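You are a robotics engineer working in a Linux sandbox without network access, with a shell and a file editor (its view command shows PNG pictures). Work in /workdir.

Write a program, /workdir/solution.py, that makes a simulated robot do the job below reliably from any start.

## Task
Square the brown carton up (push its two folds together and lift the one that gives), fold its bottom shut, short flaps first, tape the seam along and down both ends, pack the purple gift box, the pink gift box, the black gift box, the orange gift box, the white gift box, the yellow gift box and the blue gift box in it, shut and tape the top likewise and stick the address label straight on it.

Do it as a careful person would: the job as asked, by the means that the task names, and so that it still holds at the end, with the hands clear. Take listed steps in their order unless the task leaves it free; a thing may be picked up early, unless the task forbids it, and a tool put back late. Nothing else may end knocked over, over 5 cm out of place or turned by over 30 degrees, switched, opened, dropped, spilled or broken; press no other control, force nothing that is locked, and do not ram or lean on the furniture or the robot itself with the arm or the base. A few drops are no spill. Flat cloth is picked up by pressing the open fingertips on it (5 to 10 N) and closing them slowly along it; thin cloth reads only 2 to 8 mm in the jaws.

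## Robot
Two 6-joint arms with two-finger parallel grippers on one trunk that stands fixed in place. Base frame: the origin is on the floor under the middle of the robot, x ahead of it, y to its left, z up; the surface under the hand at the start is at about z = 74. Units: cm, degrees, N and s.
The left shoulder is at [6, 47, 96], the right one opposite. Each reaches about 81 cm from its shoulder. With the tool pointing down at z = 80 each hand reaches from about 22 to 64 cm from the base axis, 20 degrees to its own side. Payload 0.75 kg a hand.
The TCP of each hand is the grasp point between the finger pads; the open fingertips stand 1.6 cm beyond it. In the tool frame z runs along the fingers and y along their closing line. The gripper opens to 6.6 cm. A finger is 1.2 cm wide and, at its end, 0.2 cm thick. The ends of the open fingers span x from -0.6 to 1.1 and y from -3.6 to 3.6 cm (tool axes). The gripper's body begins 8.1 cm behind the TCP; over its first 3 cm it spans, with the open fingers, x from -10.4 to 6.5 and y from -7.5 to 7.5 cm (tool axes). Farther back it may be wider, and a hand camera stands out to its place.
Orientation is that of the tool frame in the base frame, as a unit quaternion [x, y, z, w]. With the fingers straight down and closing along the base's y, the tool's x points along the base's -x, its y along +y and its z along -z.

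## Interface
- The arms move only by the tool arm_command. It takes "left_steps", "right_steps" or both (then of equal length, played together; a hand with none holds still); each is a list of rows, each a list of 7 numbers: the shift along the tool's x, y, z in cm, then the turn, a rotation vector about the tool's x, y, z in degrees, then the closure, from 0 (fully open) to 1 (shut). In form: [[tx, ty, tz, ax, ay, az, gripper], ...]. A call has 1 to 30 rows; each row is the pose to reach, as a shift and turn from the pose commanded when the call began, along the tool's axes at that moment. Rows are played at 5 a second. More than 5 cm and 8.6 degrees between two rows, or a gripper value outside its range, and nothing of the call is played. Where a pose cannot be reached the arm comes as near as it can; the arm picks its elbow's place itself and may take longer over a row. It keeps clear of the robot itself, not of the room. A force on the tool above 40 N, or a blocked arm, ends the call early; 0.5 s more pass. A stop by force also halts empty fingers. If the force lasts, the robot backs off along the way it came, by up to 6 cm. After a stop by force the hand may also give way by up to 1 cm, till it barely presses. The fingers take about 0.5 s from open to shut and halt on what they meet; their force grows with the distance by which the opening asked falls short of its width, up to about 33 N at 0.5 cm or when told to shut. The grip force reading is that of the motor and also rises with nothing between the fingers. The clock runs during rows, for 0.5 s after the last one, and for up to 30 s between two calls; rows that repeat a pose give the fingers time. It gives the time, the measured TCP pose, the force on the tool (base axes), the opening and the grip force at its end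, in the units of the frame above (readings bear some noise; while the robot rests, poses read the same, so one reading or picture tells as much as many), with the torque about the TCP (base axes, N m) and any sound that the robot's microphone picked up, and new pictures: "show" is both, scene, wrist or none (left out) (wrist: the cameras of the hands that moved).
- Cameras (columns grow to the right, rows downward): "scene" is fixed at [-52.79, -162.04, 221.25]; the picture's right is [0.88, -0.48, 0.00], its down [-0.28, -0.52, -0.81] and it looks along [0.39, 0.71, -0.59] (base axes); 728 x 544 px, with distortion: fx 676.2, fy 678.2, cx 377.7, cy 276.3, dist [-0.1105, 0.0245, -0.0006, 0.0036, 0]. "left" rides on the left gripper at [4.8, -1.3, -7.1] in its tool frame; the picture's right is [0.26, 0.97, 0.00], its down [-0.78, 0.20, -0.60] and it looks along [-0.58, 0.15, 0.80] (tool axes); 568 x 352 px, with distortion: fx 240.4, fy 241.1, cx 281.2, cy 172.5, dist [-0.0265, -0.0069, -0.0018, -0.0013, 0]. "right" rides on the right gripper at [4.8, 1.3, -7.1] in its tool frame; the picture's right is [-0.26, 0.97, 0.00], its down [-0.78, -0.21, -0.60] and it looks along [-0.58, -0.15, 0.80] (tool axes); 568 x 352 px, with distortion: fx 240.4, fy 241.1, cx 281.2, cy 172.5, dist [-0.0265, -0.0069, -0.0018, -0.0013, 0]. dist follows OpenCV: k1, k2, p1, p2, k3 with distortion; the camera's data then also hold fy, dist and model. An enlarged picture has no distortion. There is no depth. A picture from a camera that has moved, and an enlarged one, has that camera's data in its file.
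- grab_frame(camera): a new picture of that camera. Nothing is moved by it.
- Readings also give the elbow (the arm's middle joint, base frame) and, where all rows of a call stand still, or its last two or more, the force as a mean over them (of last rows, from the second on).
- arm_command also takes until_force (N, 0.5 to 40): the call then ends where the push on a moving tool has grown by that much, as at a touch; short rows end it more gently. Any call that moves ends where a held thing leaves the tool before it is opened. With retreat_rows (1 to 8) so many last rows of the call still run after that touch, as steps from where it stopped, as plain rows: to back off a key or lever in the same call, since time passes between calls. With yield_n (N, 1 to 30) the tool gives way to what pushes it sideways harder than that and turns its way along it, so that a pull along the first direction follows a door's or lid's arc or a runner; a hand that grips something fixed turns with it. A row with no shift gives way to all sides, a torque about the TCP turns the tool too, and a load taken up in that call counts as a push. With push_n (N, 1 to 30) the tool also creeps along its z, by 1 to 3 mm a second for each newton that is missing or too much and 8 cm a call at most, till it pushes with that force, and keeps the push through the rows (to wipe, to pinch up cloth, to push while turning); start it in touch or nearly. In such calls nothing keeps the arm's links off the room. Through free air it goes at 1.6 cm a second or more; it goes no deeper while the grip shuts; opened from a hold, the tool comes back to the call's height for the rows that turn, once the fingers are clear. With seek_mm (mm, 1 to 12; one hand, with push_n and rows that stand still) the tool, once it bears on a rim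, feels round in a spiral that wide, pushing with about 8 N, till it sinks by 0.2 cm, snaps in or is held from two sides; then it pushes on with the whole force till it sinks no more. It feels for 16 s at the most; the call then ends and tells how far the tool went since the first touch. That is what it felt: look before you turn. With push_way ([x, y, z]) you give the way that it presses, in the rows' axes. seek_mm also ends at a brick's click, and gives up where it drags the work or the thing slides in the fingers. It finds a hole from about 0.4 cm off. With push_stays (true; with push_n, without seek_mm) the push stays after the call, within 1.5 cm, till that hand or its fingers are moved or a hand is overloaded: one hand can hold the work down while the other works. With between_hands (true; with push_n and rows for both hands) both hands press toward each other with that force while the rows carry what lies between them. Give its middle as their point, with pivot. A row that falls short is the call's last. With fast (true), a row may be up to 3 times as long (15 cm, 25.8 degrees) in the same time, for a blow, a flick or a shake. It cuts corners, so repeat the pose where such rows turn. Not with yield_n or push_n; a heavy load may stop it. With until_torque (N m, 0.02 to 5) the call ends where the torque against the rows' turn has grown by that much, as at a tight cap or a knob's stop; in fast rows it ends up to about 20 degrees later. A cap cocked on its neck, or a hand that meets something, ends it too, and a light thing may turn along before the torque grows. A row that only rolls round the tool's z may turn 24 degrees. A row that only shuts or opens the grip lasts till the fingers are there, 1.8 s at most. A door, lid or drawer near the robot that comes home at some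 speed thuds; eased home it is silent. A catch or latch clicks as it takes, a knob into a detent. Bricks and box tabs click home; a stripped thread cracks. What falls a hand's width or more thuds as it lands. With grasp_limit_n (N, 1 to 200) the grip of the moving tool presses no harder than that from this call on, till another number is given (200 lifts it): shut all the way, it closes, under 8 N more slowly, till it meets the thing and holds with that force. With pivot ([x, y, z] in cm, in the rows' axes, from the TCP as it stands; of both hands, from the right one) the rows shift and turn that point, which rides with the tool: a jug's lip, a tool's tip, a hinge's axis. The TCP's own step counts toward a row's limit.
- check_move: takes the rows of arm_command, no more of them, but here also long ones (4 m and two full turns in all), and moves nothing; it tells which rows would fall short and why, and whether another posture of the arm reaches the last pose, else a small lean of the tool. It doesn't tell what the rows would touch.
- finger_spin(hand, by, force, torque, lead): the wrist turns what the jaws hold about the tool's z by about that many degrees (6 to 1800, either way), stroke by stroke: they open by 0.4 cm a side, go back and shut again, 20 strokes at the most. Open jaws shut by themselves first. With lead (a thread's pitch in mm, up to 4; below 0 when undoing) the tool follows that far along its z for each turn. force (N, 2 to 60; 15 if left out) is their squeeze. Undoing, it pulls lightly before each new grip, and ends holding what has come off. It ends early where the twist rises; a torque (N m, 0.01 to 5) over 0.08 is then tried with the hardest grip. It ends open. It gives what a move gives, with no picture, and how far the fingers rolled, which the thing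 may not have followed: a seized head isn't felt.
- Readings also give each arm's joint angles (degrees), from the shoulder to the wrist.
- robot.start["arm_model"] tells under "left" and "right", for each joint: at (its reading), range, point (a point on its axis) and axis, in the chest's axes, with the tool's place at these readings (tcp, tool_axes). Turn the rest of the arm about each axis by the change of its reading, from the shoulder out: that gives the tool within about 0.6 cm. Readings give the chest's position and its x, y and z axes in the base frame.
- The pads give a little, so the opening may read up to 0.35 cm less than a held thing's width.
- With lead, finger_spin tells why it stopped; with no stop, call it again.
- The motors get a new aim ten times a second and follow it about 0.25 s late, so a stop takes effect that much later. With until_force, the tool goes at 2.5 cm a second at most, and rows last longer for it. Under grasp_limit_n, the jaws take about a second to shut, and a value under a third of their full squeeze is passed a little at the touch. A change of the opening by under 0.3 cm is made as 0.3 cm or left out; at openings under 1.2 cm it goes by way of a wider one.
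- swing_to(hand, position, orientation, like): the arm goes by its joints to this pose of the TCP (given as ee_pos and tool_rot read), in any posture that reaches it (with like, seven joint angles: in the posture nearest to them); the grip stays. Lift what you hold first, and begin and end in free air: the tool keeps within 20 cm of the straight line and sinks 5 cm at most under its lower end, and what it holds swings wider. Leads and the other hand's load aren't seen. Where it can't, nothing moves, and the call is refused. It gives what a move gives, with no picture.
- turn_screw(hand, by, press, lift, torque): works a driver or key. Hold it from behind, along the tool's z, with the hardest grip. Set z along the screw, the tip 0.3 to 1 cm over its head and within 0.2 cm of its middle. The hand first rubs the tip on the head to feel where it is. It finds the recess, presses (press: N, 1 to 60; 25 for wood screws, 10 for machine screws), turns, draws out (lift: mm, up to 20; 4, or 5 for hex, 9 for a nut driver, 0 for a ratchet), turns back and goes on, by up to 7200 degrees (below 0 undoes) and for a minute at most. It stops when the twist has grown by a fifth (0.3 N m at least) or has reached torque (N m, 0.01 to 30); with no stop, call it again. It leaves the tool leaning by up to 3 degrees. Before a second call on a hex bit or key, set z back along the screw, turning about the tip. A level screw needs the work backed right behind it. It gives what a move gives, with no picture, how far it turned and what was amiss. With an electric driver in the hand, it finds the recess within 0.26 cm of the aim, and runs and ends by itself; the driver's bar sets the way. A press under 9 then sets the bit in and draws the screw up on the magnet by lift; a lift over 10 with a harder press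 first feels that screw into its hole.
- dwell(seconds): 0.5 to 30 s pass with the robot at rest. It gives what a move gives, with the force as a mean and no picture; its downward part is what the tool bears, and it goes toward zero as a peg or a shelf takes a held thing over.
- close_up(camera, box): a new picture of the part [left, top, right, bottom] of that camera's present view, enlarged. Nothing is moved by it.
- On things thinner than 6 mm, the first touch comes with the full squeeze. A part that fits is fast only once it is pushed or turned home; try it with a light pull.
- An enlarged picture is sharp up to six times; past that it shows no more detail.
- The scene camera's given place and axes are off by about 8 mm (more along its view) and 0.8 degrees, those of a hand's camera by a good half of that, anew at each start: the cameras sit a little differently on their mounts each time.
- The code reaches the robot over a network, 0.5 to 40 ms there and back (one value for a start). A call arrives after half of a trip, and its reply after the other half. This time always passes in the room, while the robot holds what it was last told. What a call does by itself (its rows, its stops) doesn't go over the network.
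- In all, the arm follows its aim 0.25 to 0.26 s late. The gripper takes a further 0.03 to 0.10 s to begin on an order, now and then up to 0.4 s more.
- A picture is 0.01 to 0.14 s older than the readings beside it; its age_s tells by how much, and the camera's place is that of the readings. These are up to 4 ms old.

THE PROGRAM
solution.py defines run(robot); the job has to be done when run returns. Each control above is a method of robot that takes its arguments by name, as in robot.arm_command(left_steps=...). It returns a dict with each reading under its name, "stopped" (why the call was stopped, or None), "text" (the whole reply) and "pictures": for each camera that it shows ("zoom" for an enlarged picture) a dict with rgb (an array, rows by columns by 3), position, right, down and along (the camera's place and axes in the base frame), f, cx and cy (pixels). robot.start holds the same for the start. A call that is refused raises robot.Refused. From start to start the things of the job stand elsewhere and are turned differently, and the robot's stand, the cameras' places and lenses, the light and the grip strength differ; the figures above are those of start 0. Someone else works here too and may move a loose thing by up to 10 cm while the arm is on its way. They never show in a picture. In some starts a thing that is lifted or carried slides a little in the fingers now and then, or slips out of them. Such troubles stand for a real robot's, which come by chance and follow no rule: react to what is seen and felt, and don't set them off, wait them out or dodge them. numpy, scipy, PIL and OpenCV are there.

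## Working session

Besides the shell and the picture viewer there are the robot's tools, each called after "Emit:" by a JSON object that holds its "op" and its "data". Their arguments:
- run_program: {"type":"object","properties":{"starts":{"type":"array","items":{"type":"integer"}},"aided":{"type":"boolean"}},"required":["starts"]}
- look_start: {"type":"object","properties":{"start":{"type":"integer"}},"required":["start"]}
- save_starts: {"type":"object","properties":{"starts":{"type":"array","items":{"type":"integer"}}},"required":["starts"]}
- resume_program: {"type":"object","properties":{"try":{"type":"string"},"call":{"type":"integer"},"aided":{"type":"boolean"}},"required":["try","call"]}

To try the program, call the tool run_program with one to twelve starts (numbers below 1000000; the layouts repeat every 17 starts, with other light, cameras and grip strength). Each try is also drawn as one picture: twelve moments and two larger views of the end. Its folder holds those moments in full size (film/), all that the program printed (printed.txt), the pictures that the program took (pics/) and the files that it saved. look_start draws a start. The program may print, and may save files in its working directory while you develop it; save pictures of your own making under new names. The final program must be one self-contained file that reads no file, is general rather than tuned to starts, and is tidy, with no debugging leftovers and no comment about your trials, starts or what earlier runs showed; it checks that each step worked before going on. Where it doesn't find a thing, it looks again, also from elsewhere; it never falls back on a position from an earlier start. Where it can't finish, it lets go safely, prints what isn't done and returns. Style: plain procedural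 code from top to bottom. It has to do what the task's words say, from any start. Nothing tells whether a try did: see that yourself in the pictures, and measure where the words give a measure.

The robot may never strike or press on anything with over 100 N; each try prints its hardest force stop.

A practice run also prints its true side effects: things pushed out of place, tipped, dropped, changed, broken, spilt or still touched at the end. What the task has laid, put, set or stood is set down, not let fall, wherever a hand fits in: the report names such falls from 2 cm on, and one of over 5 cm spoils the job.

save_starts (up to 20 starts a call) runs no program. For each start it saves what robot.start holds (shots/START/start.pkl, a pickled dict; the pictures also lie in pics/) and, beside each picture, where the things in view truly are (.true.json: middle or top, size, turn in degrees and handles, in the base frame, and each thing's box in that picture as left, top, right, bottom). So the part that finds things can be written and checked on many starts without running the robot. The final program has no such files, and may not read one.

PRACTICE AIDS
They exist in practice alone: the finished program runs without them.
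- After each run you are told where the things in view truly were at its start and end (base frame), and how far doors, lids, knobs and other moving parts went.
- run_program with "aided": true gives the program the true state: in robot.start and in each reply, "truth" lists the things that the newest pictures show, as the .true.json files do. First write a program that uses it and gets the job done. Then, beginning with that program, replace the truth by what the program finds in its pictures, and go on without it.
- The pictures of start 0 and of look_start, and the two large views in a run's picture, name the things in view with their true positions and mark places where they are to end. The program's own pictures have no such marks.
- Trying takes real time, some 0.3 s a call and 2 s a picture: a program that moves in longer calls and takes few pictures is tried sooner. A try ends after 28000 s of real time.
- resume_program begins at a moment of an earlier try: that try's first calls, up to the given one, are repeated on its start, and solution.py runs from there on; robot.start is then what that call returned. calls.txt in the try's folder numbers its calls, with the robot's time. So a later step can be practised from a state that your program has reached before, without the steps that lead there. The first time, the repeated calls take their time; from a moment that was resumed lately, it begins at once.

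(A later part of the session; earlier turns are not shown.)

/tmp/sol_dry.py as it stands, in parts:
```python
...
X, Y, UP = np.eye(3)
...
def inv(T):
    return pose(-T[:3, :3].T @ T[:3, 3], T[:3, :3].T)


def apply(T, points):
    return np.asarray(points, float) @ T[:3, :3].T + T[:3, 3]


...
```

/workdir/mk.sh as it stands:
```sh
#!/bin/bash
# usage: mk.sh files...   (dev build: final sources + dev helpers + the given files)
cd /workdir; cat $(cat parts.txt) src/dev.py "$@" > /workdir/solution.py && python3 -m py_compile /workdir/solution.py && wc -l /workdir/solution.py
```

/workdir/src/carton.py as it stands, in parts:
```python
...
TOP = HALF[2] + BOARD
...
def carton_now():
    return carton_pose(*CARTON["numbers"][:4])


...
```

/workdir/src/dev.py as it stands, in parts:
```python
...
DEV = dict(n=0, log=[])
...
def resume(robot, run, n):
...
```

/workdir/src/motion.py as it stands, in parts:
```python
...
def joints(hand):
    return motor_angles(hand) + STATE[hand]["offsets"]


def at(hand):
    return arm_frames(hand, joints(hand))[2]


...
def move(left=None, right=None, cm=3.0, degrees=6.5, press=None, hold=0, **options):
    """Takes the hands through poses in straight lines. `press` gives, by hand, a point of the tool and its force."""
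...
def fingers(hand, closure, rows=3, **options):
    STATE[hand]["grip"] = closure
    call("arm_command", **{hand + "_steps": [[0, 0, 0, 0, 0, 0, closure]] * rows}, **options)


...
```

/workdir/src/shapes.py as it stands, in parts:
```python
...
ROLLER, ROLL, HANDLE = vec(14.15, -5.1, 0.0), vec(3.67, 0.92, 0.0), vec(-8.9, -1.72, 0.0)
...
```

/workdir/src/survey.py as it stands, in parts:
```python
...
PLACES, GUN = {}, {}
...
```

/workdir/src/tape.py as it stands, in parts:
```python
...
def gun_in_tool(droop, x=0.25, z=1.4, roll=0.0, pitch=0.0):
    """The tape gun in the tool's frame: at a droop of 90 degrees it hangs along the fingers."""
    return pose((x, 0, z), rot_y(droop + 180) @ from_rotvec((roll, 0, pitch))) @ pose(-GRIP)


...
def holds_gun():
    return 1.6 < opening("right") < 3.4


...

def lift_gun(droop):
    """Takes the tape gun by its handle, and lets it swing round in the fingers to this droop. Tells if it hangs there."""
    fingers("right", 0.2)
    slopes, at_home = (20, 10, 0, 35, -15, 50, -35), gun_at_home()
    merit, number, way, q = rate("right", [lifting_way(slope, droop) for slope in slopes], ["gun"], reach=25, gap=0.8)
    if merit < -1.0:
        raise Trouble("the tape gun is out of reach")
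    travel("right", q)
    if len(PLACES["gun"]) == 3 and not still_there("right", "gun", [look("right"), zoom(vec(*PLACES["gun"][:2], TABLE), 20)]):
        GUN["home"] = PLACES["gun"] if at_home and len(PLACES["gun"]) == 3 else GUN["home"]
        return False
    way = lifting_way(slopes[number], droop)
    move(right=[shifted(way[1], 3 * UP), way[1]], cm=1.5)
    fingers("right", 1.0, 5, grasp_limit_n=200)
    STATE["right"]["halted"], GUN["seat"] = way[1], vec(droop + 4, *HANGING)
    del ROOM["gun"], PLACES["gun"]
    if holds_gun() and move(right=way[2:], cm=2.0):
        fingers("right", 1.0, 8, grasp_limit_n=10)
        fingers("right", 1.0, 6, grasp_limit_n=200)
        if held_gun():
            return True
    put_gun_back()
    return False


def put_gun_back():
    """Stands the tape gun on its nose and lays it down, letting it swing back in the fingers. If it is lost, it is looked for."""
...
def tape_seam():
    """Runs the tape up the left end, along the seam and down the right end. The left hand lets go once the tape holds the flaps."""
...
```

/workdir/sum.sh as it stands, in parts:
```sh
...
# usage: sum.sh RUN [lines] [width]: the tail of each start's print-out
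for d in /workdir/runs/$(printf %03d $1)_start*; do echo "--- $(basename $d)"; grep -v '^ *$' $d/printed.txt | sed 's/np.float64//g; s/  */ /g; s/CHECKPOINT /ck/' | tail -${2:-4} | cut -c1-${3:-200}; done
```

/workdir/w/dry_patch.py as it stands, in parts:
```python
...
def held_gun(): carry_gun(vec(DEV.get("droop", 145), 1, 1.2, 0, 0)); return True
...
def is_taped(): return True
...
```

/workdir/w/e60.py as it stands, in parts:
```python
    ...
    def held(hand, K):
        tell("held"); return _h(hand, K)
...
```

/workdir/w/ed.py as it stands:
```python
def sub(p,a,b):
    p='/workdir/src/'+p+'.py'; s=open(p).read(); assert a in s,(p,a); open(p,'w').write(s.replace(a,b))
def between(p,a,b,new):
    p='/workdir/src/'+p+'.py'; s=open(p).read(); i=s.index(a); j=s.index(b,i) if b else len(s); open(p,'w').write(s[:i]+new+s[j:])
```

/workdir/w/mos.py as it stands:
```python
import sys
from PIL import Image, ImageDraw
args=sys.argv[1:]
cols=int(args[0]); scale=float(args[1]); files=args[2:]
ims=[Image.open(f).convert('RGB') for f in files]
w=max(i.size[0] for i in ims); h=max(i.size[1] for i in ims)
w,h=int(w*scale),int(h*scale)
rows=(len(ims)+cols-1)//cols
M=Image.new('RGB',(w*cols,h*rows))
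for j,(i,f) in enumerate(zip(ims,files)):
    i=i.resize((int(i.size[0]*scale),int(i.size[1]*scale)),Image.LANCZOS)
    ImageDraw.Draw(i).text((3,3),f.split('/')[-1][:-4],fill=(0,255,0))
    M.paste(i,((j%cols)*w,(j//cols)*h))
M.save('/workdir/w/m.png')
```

```bash
cd /workdir && cat src/room.py src/carton.py src/flaps.py
```

```text
# ---------------------------------------------------------------- keeping clear

ROOM = {}
BERTH = 3.0


def prism(T, outline, low, high):
    """A convex solid: the corners of its lower and upper face, anticlockwise. Over eight corners a face, it counts as round."""
    outline = np.asarray(outline, float)
    return np.array([apply(T, np.column_stack([outline, np.full(len(outline), z)])) for z in (low, high)])


def block(T, low, high):
    return prism(T, [(low[0], low[1]), (high[0], low[1]), (high[0], high[1]), (low[0], high[1])], low[2], high[2])


def drum(T, centre, radius, low, high, corners=32):
    angles = np.linspace(0, 2 * np.pi, corners, endpoint=False)
    return prism(T, np.column_stack([np.cos(angles), np.sin(angles)]) * radius + centre[:2], low, high)


def stand_solids(margin=0.0):
    return [block(np.eye(4), (-24, -61, 77), (17.6 + margin, 61, 83.8 + margin)), block(np.eye(4), (-24, -7, 70), (-8, 7, 165))]


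def furnish():
    """The robot's stand, the table and the walls, as blocks that the arms keep out of."""
    here = np.eye(4)
    ROOM.update(table=[block(here, (10, -120, 60), (100, 90, TABLE))],
                room=[block(here, (85, -120, 60), (100, 90, 200)), block(here, (-40, 64, 60), (100, 90, 200))],
                neighbour=[block(here, (20, -120, 60), (100, -66, 92)), block(here, (55, -120, 60), (100, -62, 112))],
                stand=stand_solids(1.5))


def hand_balls(hand):
    """Balls that cover the hand, in the tool's frame: a centre and a radius each."""
    half = opening(hand) / 2
    fingers_ = [(0.25 + edge * (0.25 + 0.18 * back), side * (half + 0.1 + 0.17 * back), 1.6 - back, 0.3 + 0.19 * back)
                for side in (1, -1) for edge in (1, -1) for back in (0.25, 1.2, 2.3, 3.6, 5.0, 6.6)]
    rail = [(0, y, -8.8, 2.4) for y in (-5.6, -2.8, 0, 2.8, 5.6)]
    return np.array(fingers_ + rail + [(4.8, -1.3 * SIDE[hand], -8.2, 2.5), (-8.5, 0, -12, 3.4), (-4.5, 0, -12.3, 3),
                                       (0, 0, -13, 3.8), (0, 0, -19, 4)])


def balls_along(first, last, count, radius):
    return np.column_stack([np.linspace(first, last, count), np.full(count, radius)])


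def arm_balls(hand, q):
    """Balls that cover the hand, what it holds and the arm, in the base frame; the last five are the arm's foot."""
    elbow, wrist, T = arm_frames(hand, q)
    balls = np.vstack([hand_balls(hand), STATE[hand]["held"]])
    knee = SHOULDER[hand] + rot_z(-SIDE[hand] * q[0]) @ rot_y(q[1]) @ UP * 30
    return np.vstack([np.column_stack([apply(T, balls[:, :3]), balls[:, 3]]), balls_along(wrist, elbow, 7, 4.5)[1:],
                      balls_along(knee, SHOULDER[hand], 7, 4.0)[:6], balls_along(SHOULDER[hand], SHOULDER[hand] - 8 * UP, 2, 8.5)])


def other(hand):
    return HANDS[hand == "left"]


def ruler(blocks):
    """A function that tells the gaps between each of these blocks and some balls."""
    blocks = np.array(blocks)
    edges = np.stack([blocks[:, 0, 1], blocks[:, 0, 3], blocks[:, 1, 0]], 1) - blocks[:, :1, 0]
    centres, sizes = blocks.mean((1, 2)), np.linalg.norm(edges, axis=2)
    axes = (edges / sizes[..., None]).transpose(0, 2, 1)

    def gaps(balls):
        beyond = np.abs((balls[:, :3] - centres[:, None]) @ axes) - sizes[:, None] / 2
        return np.linalg.norm(beyond.clip(0), axis=2) + beyond.max(2).clip(max=0) - balls[:, 3]

    return gaps


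def blocks_but(ignore):
    return [solid for name, solids in ROOM.items() if name not in ignore for solid in solids]


def gauge(hand, ignore=()):
    """A function that tells, for joint angles, the gap between this arm and each block, and last the other arm or its own foot."""
    outside, beside = ruler(blocks_but(ignore)), arm_balls(hand, joints(hand))[-2:]
    if other(hand) not in ignore:
        beside = np.vstack([beside, arm_balls(other(hand), joints(other(hand))) + (0, 0, 0, 1)])

    def gaps(q):
        balls = arm_balls(hand, q)[:-5]
        apart = np.linalg.norm(balls[:, None, :3] - beside[:, :3], axis=2) - balls[:, 3:] - beside[:, 3]
        return np.append(outside(balls).min(1), apart.min())

    return gaps


def sweep(a, b):
    """About how far the hand goes between two postures, in cm."""
    return np.abs(b - a) @ vec(0.9, 0.9, 0.7, 0.35, 0.35, 0.2)


def lever(hand, q):
    """How far out from the line between the finger pads the hand's load hangs."""
    axes, load = arm_frames(hand, q)[2][:3, :3], STATE[hand]["load"]
    return 0.0 if load is None else abs(np.cross(axes @ load[0], UP) @ axes[:, 1])


def stops_between(hand, first, last, count):
    """Postures scattered about the way between two others, those that make the shortest detour first."""
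    chance = np.random.default_rng(count)
    stops, ends = [], [arm_frames(hand, q)[2] for q in (first, last)]
    for t, wide in zip(chance.uniform(-0.2, 1.2, count).clip(0, 1), chance.uniform(0.2, 1.3, count)):
        between, T = first + t * (last - first), shifted(blend(*ends, t), wide * (12 * UP + 10 * chance.normal(size=3)))
        stops += [between + wide * chance.normal(size=6) * (25, 30, 30, 30, 30, 25), posture(hand, T, between)[0]]
    stops = [q for q in stops if (q > JOINT_LOW + 12).all() and (q < JOINT_HIGH - 4).all() and abs(q[4]) > 10 and 25 < q[2] < 150]
    return sorted(stops, key=lambda q: sweep(first, q) + sweep(q, last))


def route(hand, first, last):
    """Postures by which the arm gets from one to the other without touching anything or letting a load swing in the fingers.
    Chains of stops grow from both ends till two of them meet."""
    room = gauge(hand)
    gaps = lambda q: np.append(room(q), BERTH + 5 - lever(hand, q))
    free = lambda a, b: all((gaps(q) >= need).all() for q in np.linspace(a, b, 3 + int(sweep(a, b) / 2.5)))
    for berth, count in ((BERTH, 700), (1.5, 2000)):
        need, trees = np.minimum(berth, np.minimum(gaps(first), gaps(last)) - 0.3), ([[first]], [[last]])
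        if free(first, last):
            return [last]
        for stop in (q for q in stops_between(hand, first, last, count) if (gaps(q) >= need + berth / 3).all()):
            nearest = [tree[:1] + sorted(tree[1:], key=lambda chain: sweep(chain[-1], stop) + 8 * len(chain))[:5] for tree in trees]
            ahead, behind = (next((chain + [stop] for chain in chains if free(chain[-1], stop)), None) for chains in nearest)
            if ahead and behind:
                return ahead[1:] + behind[-2::-1]
            for tree, chain in zip(trees, (ahead, behind)):
                tree += [chain] if chain else []
    raise Trouble("the %s arm has no free way" % hand)


def glide(hand, first, last):
    """Swings between two postures; in parts where the tool would stray far from the straight line, or the robot finds no way."""
    postures = np.linspace(first, last, 13)
    path = np.array([arm_frames(hand, q)[2][:3, 3] for q in postures])
    stray = np.linalg.norm(path - np.linspace(path[0], path[-1], 13), axis=1).max()
    if stray < 14 and path[:, 2].min() > path[[0, -1], 2].min() - 3:
        try:
            return swing(hand, last) or halt([hand])
        except STATE["robot"].Refused:
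            if sweep(first, last) < 15:
                return move(**{hand: [arm_frames(hand, q)[2] for q in postures[3::3]]})
    middle = next((postures[k] for k in (6, 5, 7, 4, 8) if abs(postures[k, 4]) > 10), postures[6])
    return glide(hand, first, middle) and glide(hand, middle, last)


def travel(hand, q):
    """Takes the arm through free air to these joint angles. It goes on if it stopped only because it lost what it held."""
    for attempt in range(3):
        stops = [joints(hand)] + route(hand, joints(hand), q)
        if all(glide(hand, first, last) for first, last in zip(stops, stops[1:])):
            return
        if "force" in STATE["stop"] or "blocked" in STATE["stop"]:
            break
    raise Trouble("the %s arm met something on its way" % hand)


def rate(hand, ways, ignore=(), reach=12.0, gap=1.5):
    """Of these ways, the first that the arm can follow with room to spare, else the best one: its merit (1 at best,
    below 0 if it cannot be followed), its number, the way itself and the posture that it begins in."""
    gaps, best = gauge(hand, ignore), (-9.0, None, None, None)
    for number, way in enumerate(ways):
        for postures, margin in follow(hand, way):
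            if margin > -2.8 and margin / reach > best[0]:
                merit = min(margin / reach, min(gaps(q).min() for q in postures) / gap, 1.0)
                best = max(best, (merit - sweep(joints(hand), postures[0]) / 5000, number, way, postures[0]), key=lambda item: item[0])
        if best[0] > 0.93:
            break
    return best


def choose(hand, ways, ignore=(), reach=12.0, gap=1.5):
    merit, _, way, q = rate(hand, ways, ignore, reach, gap)
    if merit < -0.3:
        raise Trouble("the %s hand cannot get there" % hand)
    return way, q


def set_out(hand, ways, ignore=(), reach=12.0, gap=1.5):
    """Chooses one of the ways and takes the arm to its first pose."""
    way, q = choose(hand, ways, ignore, reach, gap)
    travel(hand, q)
    return way


def set_out_both(ways, ignore=(), reach=12.0, gap=1.5):
    """Chooses a way for each hand, so that the two can be played together, and takes the arms to their first poses."""
    rated = [sorted((rate(hand, [way], (*ignore, other(hand)), reach, gap) for way in ways[hand]), key=lambda item: -round(item[0], 1))[:8]
             for hand in HANDS]
    bodies = [[np.array([arm_balls(hand, posture(hand, T, item[3])[0]) for T in item[2]]) for item in items if item[0] > -0.3]
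              for hand, items in zip(HANDS, rated)]
    best = -0.3, None
    for left, a in zip(rated[0], bodies[0]):
        for right, b in zip(rated[1], bodies[1]):
            apart = np.linalg.norm(a[:, :, None, :3] - b[:, None, :, :3], axis=3) - a[:, :, None, 3] - b[:, None, :, 3]
            merit = min(left[0], right[0], apart.min() / 1.5)
            best = (merit, (left, right)) if merit > best[0] + 0.08 else best
    if best[1] is None:
        raise Trouble("the hands cannot get there together")
    for hand, item in zip(HANDS, best[1]):
        travel(hand, item[3])
    return [item[2] for item in best[1]]


def facing(hand, place, along, roll=0.0):
    """Tool axes with the fingers this way and the camera toward the shoulder, then rolled."""
    outward = unit((np.asarray(place) - SHOULDER[hand]) * (1, 1, 0))
    return tool_axes(along, np.cross(UP, outward)) @ rot_z(roll)


# ---------------------------------------------------------------- the opened carton

# Its frame: x along the seam, toward the right arm; z toward the flaps that are being worked on.
HALF, SHORT_HINGE, FLAP, BOARD = vec(12.15, 8.7, 5.05), 4.7, 8.6, 0.175
TOP = HALF[2] + BOARD
FLAPS = dict(near=Y, far=-Y, lefthand=X, righthand=-X)
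SHELL = ("walls", *FLAPS)
CARTON = dict(lying=True, bottom=False, taped=False, numbers=np.zeros(8))


def upright_pose(x, y, yaw):
    return flat_pose(x, y, yaw, TABLE + HALF[2] + (BOARD if CARTON["bottom"] else FLAP))


def carton_pose(x, y, yaw, shear=0.0):
    """The middle of the carton. Lying, it is placed by the wall that it lies on."""
    if CARTON["lying"]:
        return flat_pose(x, y, yaw) @ pose(rot_y(shear) @ UP * HALF[1] + BOARD * UP, rot_x(90))
    return upright_pose(x, y, yaw)


def carton_now():
    return carton_pose(*CARTON["numbers"][:4])


def in_carton(place, margin=0.0):
    """Tells if the carton stands on its bottom and this place lies within its walls."""
    inside = np.abs(apply(inv(carton_now()), (*place[:2], TABLE))[:2]) < HALF[:2] + margin
    return CARTON["bottom"] and not CARTON["lying"] and inside.all()


def hinge_of(flap, shear=0.0):
    """The frame of a flap's crease in the carton's frame, with y inward; and half its length."""
    inward, skew = FLAPS[flap], rot_z(-shear)
    if inward[1]:
        return pose(-skew @ inward * HALF[1] + HALF[2] * UP, tool_axes(UP, inward)), HALF[0]
    return pose(-inward * HALF[0] + SHORT_HINGE * UP, tool_axes(UP, skew @ inward)), HALF[1]


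def carton_parts(x, y, yaw, shear, *angles):
    C, parts = carton_pose(x, y, yaw, shear), dict(walls=[])
    for flap, angle in zip(FLAPS, angles):
        H, half = hinge_of(flap, shear)
        parts[flap] = [block(C @ H @ pose((0, 0, 0), rot_x(-angle)), (0.25 - half, -BOARD, 0), (half - 0.25, BOARD, FLAP))]
        parts["walls"].append(block(C @ H, (-half, -BOARD, -2 * H[2, 3] - FLAP * (not CARTON["bottom"])), (half, BOARD, 0)))
    if CARTON["bottom"]:
        parts["walls"].append(block(C, -HALF - (0, 0, BOARD), HALF * (1, 1, -1) + (0, 0, 3 * BOARD)))
    return parts


def carton_solids(*numbers):
    return sum(carton_parts(*numbers).values(), [])


def index_of(name):
    return 3 + ("shear", *FLAPS).index(name)


def expect(**changes):
    """Notes what has been done to the carton: its place (x, y, yaw), its shear or the angles of its flaps."""
    numbers = CARTON["numbers"].copy()
    for name, value in changes.items():
        numbers[slice(3) if name == "place" else index_of(name)] = value
    CARTON["numbers"] = numbers
    ROOM.update(carton_parts(*numbers))


def angle_of(flap):
    return CARTON["numbers"][index_of(flap)]


def fit_carton(views, reach, unsure):
    """The carton's numbers as the views show them, and the share of its edges that are met. `unsure` gives ranges of angles."""
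    numbers, others = CARTON["numbers"], lying_about() + [block(carton_now(), (-13, -2.4, TOP), (13, 2.4, TOP + 0.2))] * CARTON["taped"]
    turns = np.linspace(-3, 3, 7) * reach ** 0.8 if reach < 10 else np.linspace(-42, 42, 15)
    numbers = search(views, carton_solids, varied(numbers, 2, turns), reach, max(0.6, reach / 9), others)[0]
    for name, (low, high) in unsure.items():
        index = index_of(name)
        numbers = search(views, carton_solids, varied(numbers, index, np.arange(low, high + 1, 4) - numbers[index]), 1.0 * (index == 3), 0.5, others)[0]
    return fit_edges(views, lambda x: carton_solids(*x), numbers, (1, 1, 3, 4, 6, 6, 6, 6), (7, 5, 3, 2), others=others)[::2]


def inspect(reach=3.0, instead=(), **unsure):
    """Looks at the carton with all cameras and notes how it stands: about as expected, or else in one of the other states."""
    states, fits = [dict(CARTON), *instead], []
    for bearing, tilt, further in ((0, 35, reach), (50, 30, 12.0), (-50, 30, 20.0)):
        middle = carton_now()[:3, 3] + 3 * UP
        views = [peek(hand, middle, bearing, tilt, distance=36) for hand in HANDS] + [zoom(middle, 22 + further)]
        for state in states:
            CARTON.update(state)
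            fits.append((*fit_carton(views, further, unsure), state))
        numbers, share, state = max(fits, key=lambda fit: fit[1])
        print("inspect", numbers.round(1), [round(fit[1], 2) for fit in fits])
        CARTON.update(dict(state, numbers=numbers) if share > 0.38 else states[0])
        expect()
        if share > 0.5:
            break
    if share <= 0.38:
        raise Trouble("the carton is not as it should be")
    return views


def glance(view, **unsure):
    """Notes how the carton has shifted, from this view and the scene camera's. Gives both."""
    views = [view, zoom(carton_now()[:3, 3], 26)]
    for reach in (3.0, 12.0):
        numbers, share = fit_carton(views, reach, unsure)
        print("glance", numbers.round(1), round(share, 2))
        if share > 0.35:
            expect(place=numbers[:3], **{name: numbers[index_of(name)] for name in unsure})
            return views
    return inspect(**unsure)


# ---------------------------------------------------------------- flaps

def on_flap(flap, angles, radii, along=0.0, side=1):
    """Places for a fingertip beside a flap at these angles: outside it (side 1) or inside (-1), `along` the carton's x or y."""
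    H = carton_now() @ hinge_of(flap, angle_of("shear"))[0]
    along *= np.cross(FLAPS[flap], UP).sum()
    return [apply(H, rot_x(-angle) @ (along, -0.5 * side, radius)) for angle, radius in np.broadcast(angles, radii)]


def inward(flap):
    return carton_now()[:3, :3] @ FLAPS[flap]


def short_way(flap, rolls, last, along=0.0):
    """A shut hand folds a short flap, and on into the carton; on the way it turns from the first roll to the second."""
    angles, way = np.linspace(min(angle_of(flap), 0) - 20, last, 20), []
    for angle, place in zip(angles, on_flap(flap, angles, np.interp(angles, (20, 80), (7.0, 6.0)), along)):
        axes = tool_axes(-UP, rot_z(np.interp(angle, (35, 100), rolls)) @ inward(flap))
        way.append(put(TIP, place, turn(np.cross(inward(flap), UP), np.interp(angle, (0, 90, 165), (30, 20, -12))) @ axes))
    return [shifted(way[0], 2 * UP - 2 * inward(flap))] + way


def back_out(way, flap):
    """The way back from a folded short flap."""
    return way[11:][::-1] + [shifted(way[11], 7 * UP - 2 * inward(flap))]


def crease_short_flaps():
    """Folds both short flaps so far in that they stay shut."""
    for attempt in range(3):
        for hand in HANDS:
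            fingers(hand, 1.0)
        ways = lambda hand, along: [short_way(hand + "hand", rolls, 170, along) for rolls in ((0, -58), (-180, -122))]
        along = max((0, -2, -4), key=lambda along: min(rate("right", ways("right", along), (*SHELL, "left"))[0], 0.8))
        left, right = set_out_both({hand: ways(hand, along) for hand in HANDS}, SHELL)
        move(left[1:], right[1:], cm=1.0)
        call("dwell", seconds=6)
        move(back_out(left, "lefthand"), back_out(right, "righthand"))
        expect(lefthand=92, righthand=92, shear=0)
        inspect(lefthand=(0, 110), righthand=(0, 110))
        if min(angle_of("lefthand"), angle_of("righthand")) > 84:
            return
    raise Trouble("the short flaps would not stay down")


def long_ways(flap, last=110):
    """A shut hand folds a long flap from outside, and ends bearing on it."""
    angles = np.linspace(min(angle_of(flap), 0) - 20, last, 16)
    ways = [[put(TIP, place, tool_axes(lean(rot_z(slant) @ inward(flap), slope), flip * np.cross(inward(flap), UP)))
             for place in on_flap(flap, angles, 6.0, -2.5)] for slope, slant in ((36, 0), (44, 0), (44, 15), (44, 30), (52, 30)) for flip in (1, -1)]
    return [[shifted(way[0], 2 * UP - inward(flap))] + way for way in ways]


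def holding_ways(first, along):
    """The open left hand brings the far flap down with one finger; the other one lands on the near flap."""
    ways = []
    for slope, slant, flip in [(slope, slant, flip) for slope in (48, 56) for slant in (38, 50) for flip in (1, -1)]:
        way_in = rot_z(slant) @ inward("far")
        across = np.cross(way_in, UP)
        way = [put(TIP, place + 3.45 * across, tool_axes(lean(way_in, slope), flip * across))
               for place in on_flap("far", np.linspace(first, 95, 8), 6.6, along)]
        ways.append([shifted(way[0], 3 * UP - 2 * way_in)] + way + [shifted(way[-1], -1.6 * UP)])
    return ways


def hold_both():
    """While the right hand keeps the near flap down, the left one takes over both long flaps."""
    tip, outward = apply(goal("right"), TIP), -inward("near")
    flatter = put(TIP, (*tip[:2], carton_now()[2, 3] + HALF[2] - 0.7), turn(np.cross(UP, outward), 18) @ goal("right")[:3, :3])
    move(shifted(goal("left"), 10 * UP - 5 * inward("far")), flatter)
    expect(near=90, far=45)
    fingers("left", 0.0)
    move(left=set_out("left", holding_ways(25, 8.5) + holding_ways(25, 7.0), SHELL, gap=0.5)[1:], cm=1.0)
    expect(far=90)
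    STATE["left"]["busy"] = True
    move(right=shifted(goal("right"), 10 * UP + 8 * outward))


def fold_long_flaps():
    """Folds both long flaps at once, so that the light carton stays where it is."""
    left, right = set_out_both(dict(left=long_ways("far"), right=long_ways("near")), SHELL, gap=0.8)
    move(left[1:], right[1:], cm=1.0)
    hold_both()


def fold_short_top_flaps():
    """Creases the right short flap; the left one lies on the gift boxes and has to be held. Gives the left hand's pose over it."""
    for hand in HANDS:
        fingers(hand, 1.0)
    ignore = ("walls", "lefthand", "righthand")
    lefts = [short_way("lefthand", (roll, roll), 96, 4.0) for roll in (45, 65, -160, 20, -135)]
    rights = [short_way("righthand", (roll, roll), 170, along) for along in (3.0, 0.0, -3.0) for roll in (58, -58, 122, 40)]
    in_line = rate("right", rights[:8], (*ignore, "left"), gap=0.8)[0] > 0.4
    left, right = set_out_both(dict(left=lefts, right=rights[:8] if in_line else rights), ignore, gap=0.8)
    move(left[1:], right[1:], cm=1.0)
    call("dwell", seconds=10)
    move(right=back_out(right, "righthand"))
    clamp = put(TIP, apply(left[-1], TIP), turn(inward("lefthand") + 0.5 * inward("near"), -16) @ left[-1][:3, :3])
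    move(left=[clamp, shifted(clamp, -2.2 * UP)], cm=0.7)
    expect(lefthand=98, righthand=96)
    return shifted(clamp, 12 * UP - 4 * inward("lefthand"))


def fold_top_flaps():
    """Folds the short flaps, then the near long one, which keeps them down, and last the far one."""
    for attempt in range(3):
        above = fold_short_top_flaps()
        set_out("right", long_ways("near"), SHELL, gap=0.8)
        glance(look("right"), righthand=(40, 110))
        if angle_of("righthand") > 82:
            way = set_out("right", long_ways("near"), SHELL, gap=0.8)
            if move(right=way[1:], cm=1.0):
                break
            move(right=way[::-1])
        move(left=above)
        inspect(6.0, near=(-70, 60), lefthand=(20, 110), righthand=(20, 110))
    else:
        raise Trouble("the top flaps would not go down")
    expect(near=90)
    move(left=above)
    move(left=set_out("left", long_ways("far"), SHELL, gap=0.8)[1:], cm=1.0)
    hold_both()
```

```bash
cd /workdir/runs/123_start209 && python3 /workdir/w/mos.py 3 0.85 l198.png l204.png l208.png l286.png l291.png l373.png l379.png z371.png z377.png
```

```text
(no output)
```

View /workdir/w/m.png

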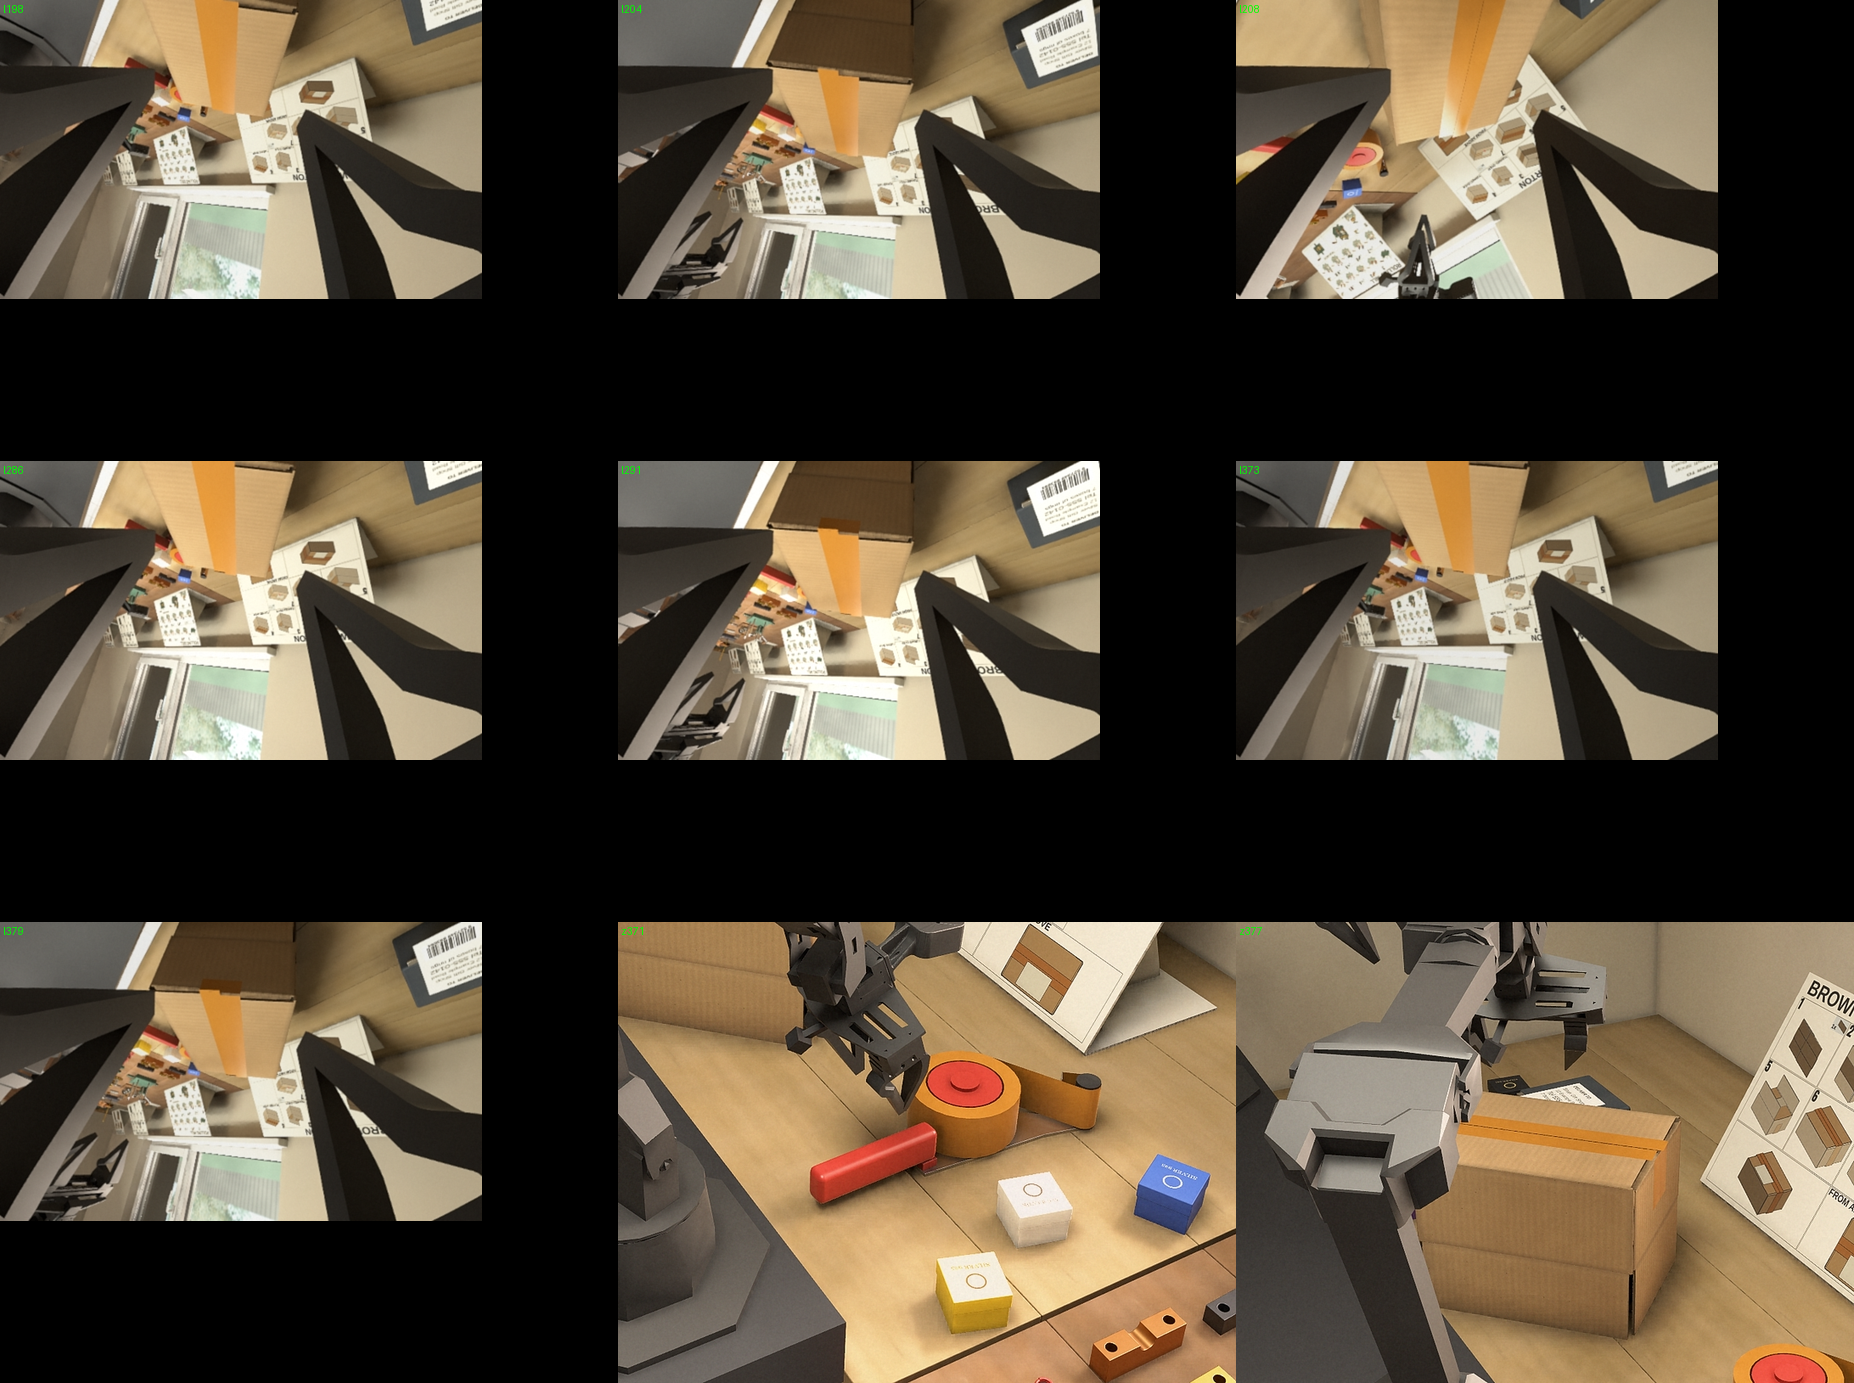

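```bash
cd /workdir/runs/123_start209 && python3 /workdir/w/mos.py 3 0.8 z149.png z154.png z157.png l153.png l156.png l158.png; sed -n 145,166p calls.txt | cut -c1-200
```

```text
145 276.5 s arm_command
146 278.7 s arm_command
147 280.4 s arm_command
148 280.4 s grab_frame
149 280.6 s close_up
150 285.1 s swing_to
151 286.5 s swing_to
152 287.4 s swing_to
153 287.4 s grab_frame
154 287.6 s close_up
155 294.3 s arm_command
156 294.4 s grab_frame
157 294.5 s close_up
158 295.2 s grab_frame
159 295.4 s close_up
160 299.1 s arm_command
161 300.2 s arm_command
162 301.4 s arm_command
163 302.5 s arm_command
164 302.6 s grab_frame
165 302.8 s close_up
166 305.2 s arm_command
```

View /workdir/w/m.png

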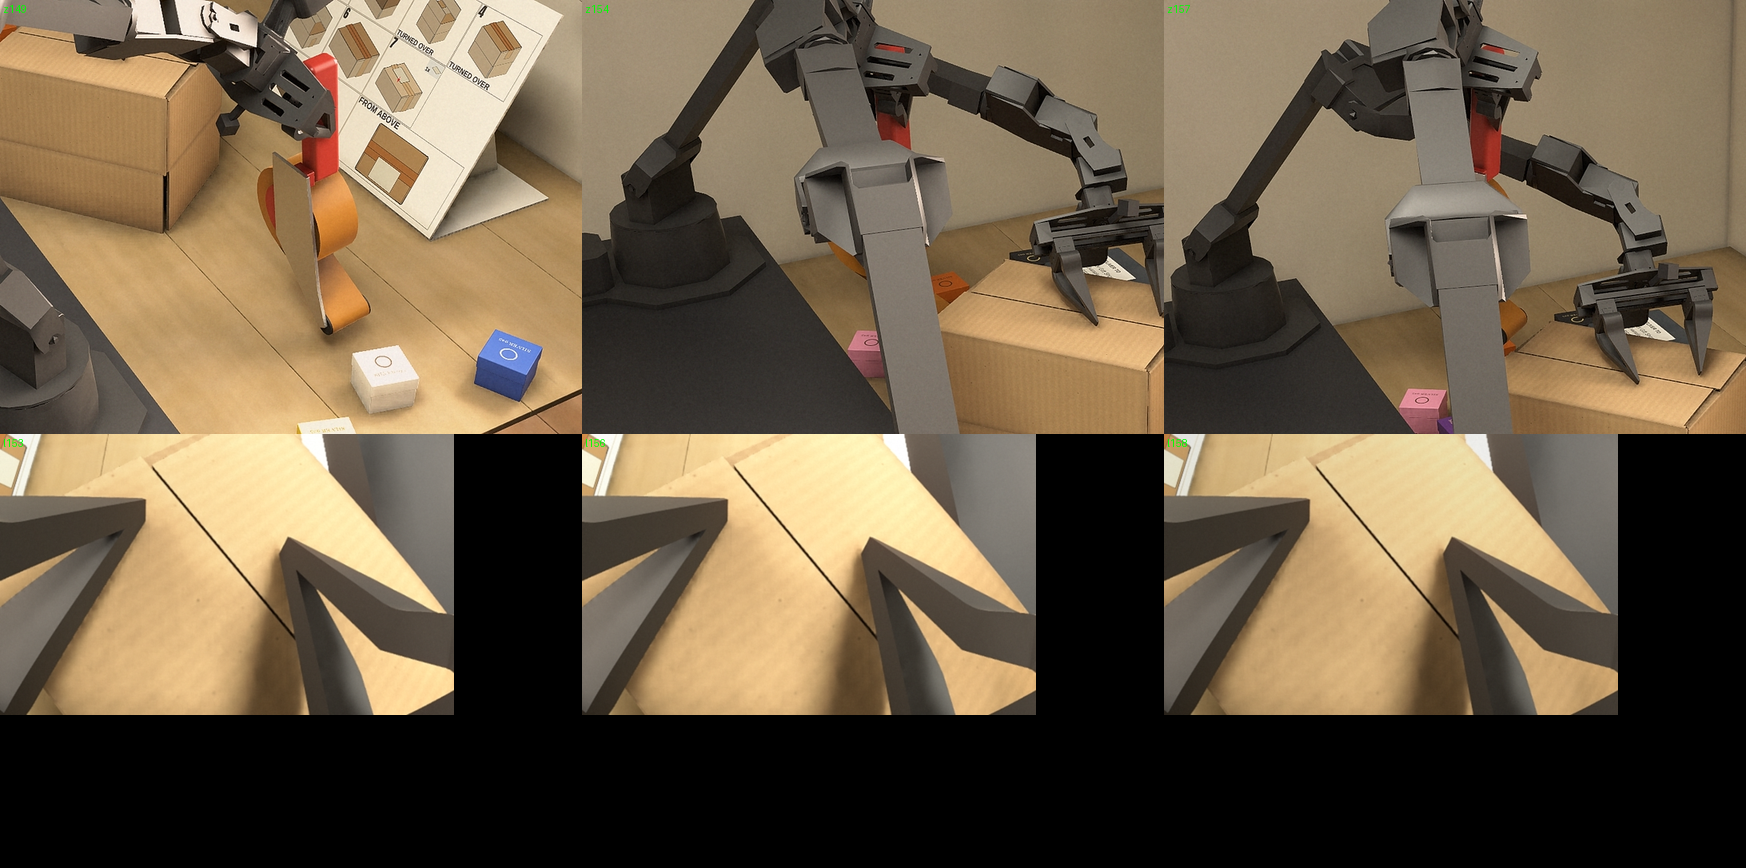

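```bash
cd /workdir && for s in 201 208 206; do echo "-- $s"; grep -E "^(gun|tape|==|stopped)" runs/123_start$s/printed.txt | sed 's/  */ /g' | awk '/^==/{printf "%s %s\n",$2,$3; next} /^gun/{printf "g%s(%s) ",$2,$NF; next} {print}' | sed -n 5,40p | cut -c1-220; done; echo; for d in runs/123_start*; do echo $(basename $d) $(grep -E "^gun" $d/printed.txt | awk '$NF>0.5{printf "%s ", $2}' | tr -d '['); done; grep -n "ROLLER\b.*=\|ROLL\b.*=" src/*.py | head; sed -n 1,54p src/shapes.py
```

```text
-- 201
2 stand_up
3 crease_short_flaps
4 fold_long_flaps
g[141.9(0.14) g[128.2(0.59) g[128.2(0.77) g[126.7(0.4) g[126.5(0.68) g[126.6(0.68) tape [0.56 0.55 0.55 0.57 0.55 0.55 0.54 0.55 0.4 0. 0.21 0. ]
tape [0.56 0.55 0.55 0.57 0.55 0.55 0.54 0.55 0.48 0.43 0.21 0. ]
tape [0.56 0.55 0.55 0.57 0.55 0.55 0.54 0.55 0.48 0.43 0.21 0. ]
tape [0.56 0.55 0.55 0.57 0.55 0.55 0.54 0.55 0.48 0.43 0.21 0. ]
tape [0.56 0.55 0.55 0.57 0.55 0.55 0.54 0.55 0.48 0.43 0.21 0. ]
g[144.2(0.15) g[130.6(0.62) g[130.6(0.82) g[127.6(0.5) g[129.5(0.67) g[130.4(0.33) tape [0.55 0.55 0.55 0.56 0.56 0.55 0.55 0.54 0.43 0. 0.24 0. ]
tape [0.55 0.55 0.55 0.56 0.56 0.55 0.55 0.54 0.5 0.42 0.24 0. ]
tape [0.55 0.55 0.55 0.56 0.56 0.55 0.55 0.54 0.5 0.42 0.24 0.57]
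5 tape_shut
6 tip_over
7 stand_up
8 pack_all
9 fold_top_flaps
g[145.(0.2) g[131.4(0.58) g[130.9(0.85) g[130.7(0.94) g[130.6(0.72) g[129.9(0.3) tape [0.56 0.55 0.56 0.56 0.55 0.56 0.56 0.54 0.45 0. 0.33 0.21]
tape [0.56 0.55 0.56 0.56 0.55 0.56 0.56 0.54 0.45 0.17 0.33 0.21]
10 tape_shut
11 stick_label
-- 208
2 stand_up
3 crease_short_flaps
4 fold_long_flaps
g[145.1(0.15) g[131.7(0.69) g[131.4(0.7) g[129.7(0.75) g[130.3(0.62) g[127.2(0.42) tape [0.58 0.57 0.56 0.58 0.58 0.58 0.57 0.58 0. 0. 0.53 0.51]
tape [0.58 0.57 0.56 0.58 0.58 0.58 0.57 0.58 0.5 0.42 0.53 0.51]
5 tape_shut
6 tip_over
7 stand_up
8 pack_all
9 fold_top_flaps
g[143.8(0.15) g[130.(0.69) g[129.6(0.68) g[129.2(0.72) g[129.9(0.7) g[125.5(0.35) tape [0.57 0.58 0.57 0.57 0.58 0.58 0.58 0.58 0. 0. 0.38 0. ]
tape [0.57 0.58 0.57 0.57 0.58 0.58 0.58 0.58 0.44 0.26 0.38 0. ]
tape [0.57 0.58 0.57 0.57 0.58 0.58 0.58 0.58 0.44 0.26 0.38 0. ]
tape [0.57 0.58 0.57 0.57 0.58 0.58 0.58 0.58 0.44 0.26 0.38 0. ]
tape [0.57 0.58 0.58 0.57 0.58 0.58 0.58 0.58 0.44 0.26 0.38 0. ]
g[143.5(0.13) g[130.2(0.69) g[129.6(0.68) g[128.9(0.71) g[131.1(0.7) g[126.7(0.36) tape [0.58 0.58 0.58 0.58 0.57 0.57 0.58 0.58 0. 0. 0.32 0. ]
tape [0.58 0.58 0.58 0.58 0.57 0.57 0.58 0.58 0.35 0.29 0.32 0. ]
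tape [0.58 0.58 0.58 0.58 0.57 0.57 0.58 0.58 0.35 0.29 0.32 0. ]
tape [0.58 0.58 0.58 0.58 0.57 0.57 0.58 0.58 0.35 0.29 0.32 0. ]
tape [0.58 0.58 0.58 0.58 0.57 0.57 0.58 0.58 0.35 0.29 0.34 0. ]
g[134.4(0.4) g[133.(0.67) g[133.5(0.72) g[132.7(0.63) g[132.2(0.7) g[132.3(0.35) tape [0.59 0.59 0.58 0.57 0.58 0.58 0.57 0.57 0. 0. 0.49 0.48]
tape [0.59 0.59 0.58 0.57 0.58 0.58 0.57 0.57 0.37 0.31 0.49 0.48]
10 tape_shut
11 stick_label
-- 206
2 stand_up
3 crease_short_flaps
4 fold_long_flaps
g[144.7(0.71) g[143.1(0.57) g[146.2(0.73) g[146.4(0.73) g[145.7(0.69) g[142.2(0.71) g[141.6(0.9) g[141.2(0.82) g[141.7(0.65) g[142.7(0.49) tape [0.52 0.5 0.51 0.5 0.49 0.48 0.48 0.51 0.55 0. 0.35 0.34]
tape [0.52 0.5 0.51 0.5 0.49 0.48 0.48 0.51 0.55 0.32 0.35 0.34]
5 tape_shut
6 tip_over
7 stand_up
8 pack_all
9 fold_top_flaps
g[141.7(0.7) g[141.6(0.94) g[141.2(0.76) g[142.4(0.7) g[143.(0.54) tape [0.52 0.5 0.51 0.51 0.5 0.5 0.49 0.53 0.37 0. 0.35 0.26]
tape [0.52 0.5 0.51 0.51 0.5 0.5 0.49 0.53 0.37 0.3 0.35 0.26]
10 tape_shut
11 stick_label

123_start200 143.1 142.9 142.1 143.1 142.5 140.4 139.9 140.1 138.9
123_start201 128.2 128.2 126.5 126.6 130.6 130.6 129.5 131.4 130.9 130.7 130.6
123_start202 140.2 141.3 140.1 139.7 137.3 141.8 141.6 140.9 142. 140.7
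123_start203 142.6 141.7 140.8 139.1 138.7 144.2 142. 142.6 142.8
123_start204 139.5 137. 134.6 136.4 135.3 146.7 146.3 147.3 147.1
123_start205 141.2 141.1 140.4 141.3 136.4 136. 136.1 135.4
123_start206 144.7 143.1 146.2 146.4 145.7 142.2 141.6 141.2 141.7 141.7 141.6 141.2 142.4 143.
123_start207 139.1 139.5 138.8 139.4 136.4 136.4 136. 134.9 136.1 133.2
123_start208 131.7 131.4 129.7 130.3 130. 129.6 129.2 129.9 130.2 129.6 128.9 131.1 133. 133.5 132.7 132.2
123_start209 131.6 130. 130.7 128.3 132.8 133.7 131.3
src/shapes.py:6:ROLLER, ROLL, HANDLE = vec(14.15, -5.1, 0.0), vec(3.67, 0.92, 0.0), vec(-8.9, -1.72, 0.0)


# ---------------------------------------------------------------- the things

GIFT = vec(5.0, 5.0, 3.8)
ROLLER, ROLL, HANDLE = vec(14.15, -5.1, 0.0), vec(3.67, 0.92, 0.0), vec(-8.9, -1.72, 0.0)


def gift_pose(x, y, yaw, tipped=False, rise=0.0):
    """The middle of a gift box's underside; a tipped box lies on its side, with its top toward -y."""
    return flat_pose(x, y, yaw, TABLE + rise) @ (pose((0, GIFT[2] / 2, GIFT[1] / 2), rot_x(90)) if tipped else np.eye(4))


def gift_at(B):
    return [block(B, GIFT * (-0.5, -0.5, 0), GIFT * (0.5, 0.5, 1))]


def gift_solids(*place):
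    return gift_at(gift_pose(*place))


def flat_solids(x, y, yaw):
    """The flat carton about the middle of the long wall that it lies on: x toward its right fold."""
    T = flat_pose(x, y, yaw)
    return [block(T, (5.25, -13.65, 1.0), (29.1, 13.65, 1.37)),
            block(T @ pose((-12, 0, 0.55), rot_y(-2)), (-0.1, -13.3, -0.17), (16.75, 13.3, 0.17))]


def gun_solids(T):
    """The tape gun about its middle: x from the handle to the roller, z along the roll's axis, away from the side plate."""
    angles = np.radians(np.arange(16) // 4 * 90 + np.tile((10, 35, 55, 80), 4))
    ring = np.column_stack([np.cos(angles), np.sin(angles)])
    handle = prism(T @ pose(HANDLE, np.roll(np.eye(3), 1, 0)), 0.7 * ring + np.sign(ring) * (0.45, 0.9), -6.35, 6.35)
    plate = prism(T, [(-3.8, -3.1), (9.6, -4.55), (9.6, -1.5), (3.7, 2.6), (-3.8, 2.25)], -2.9, -2.65)
    return [handle, drum(T, ROLL, 5.4, -2.4, 2.4), drum(T, ROLL, 3.78, 2.3, 2.42), drum(T, ROLLER, 1.2, -2.6, 2.6, 16), plate]


def gun_pose(x, y, yaw, pitch=0.0, roll=0.0, rise=0.0):
    """The middle of the tape gun. It belongs on its side plate; the last three numbers tell how it lies after a fall."""
    return flat_pose(x, y, yaw, TABLE + 2.9 + rise) @ pose((0, 0, 0), rot_y(pitch) @ rot_x(roll))


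def lying_gun_solids(*place):
    return gun_solids(gun_pose(*place))


def feeder_solids(x, y, yaw):
    """The feeder, and the label that it offers toward its -y."""
    T = flat_pose(x, y, yaw)
    return [block(T, (-5.9, -5.0, 0), (5.9, 5.8, 7.3)), block(T, (-3.8, -8.3, 7.48), (3.8, 3.1, 7.5))]


def easel_solids(x, y, yaw):
    return [block(flat_pose(x, y, yaw) @ pose((0, 0, 0), rot_y(28.5)), (0, -21.1, 0), (0.3, 21.1, 30.3))]
```

```bash
cd /workdir && python3 - <<'E'
import sys; sys.path.insert(0,'/workdir/w')
from ed import *
sub('tape','''    if holds_gun() and move(right=way[2:], cm=2.0):
        fingers("right", 1.0, 8, grasp_limit_n=10)
        fingers("right", 1.0, 6, grasp_limit_n=200)
        if held_gun():
            return True
    put_gun_back()
''','''    if holds_gun() and move(right=way[2:], cm=2.0) and let_gun_swing(droop):
        return True
    put_gun_back()
''')
sub('tape','''def lift_gun(droop):''','''def let_gun_swing(droop):
    """Eases the grip, more each time, till the tape gun has swung down to about this droop. Tells if it is still held."""
    for squeeze in (10, 8, 6.5):
        fingers("right", 1.0, 8, grasp_limit_n=squeeze)
        fingers("right", 1.0, 6, grasp_limit_n=200)
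        if not held_gun():
            return False
        if GUN["seat"][0] > droop - 3:
            break
    return True


def lift_gun(droop):''')
E
cat > w/e71.py <<'E'
_roll = roll
def roll(*places):
    for p in places:
        _roll(p); C = inv(carton_now()); K0 = gun_in_tool(*GUN["seat"])
        print("  ", DEV["n"], "cmd", np.round(p, 1), "read", (apply(C @ at("right") @ K0, ROLLER) - TOP * UP).round(1), "q", joints("right").round().astype(int))
def trial(robot):
    resume(robot, 123, 138)
    tape_seam()
    print(is_taped())
E
./mk.sh w/e71.py
```

```text
2672 /workdir/solution.py
```

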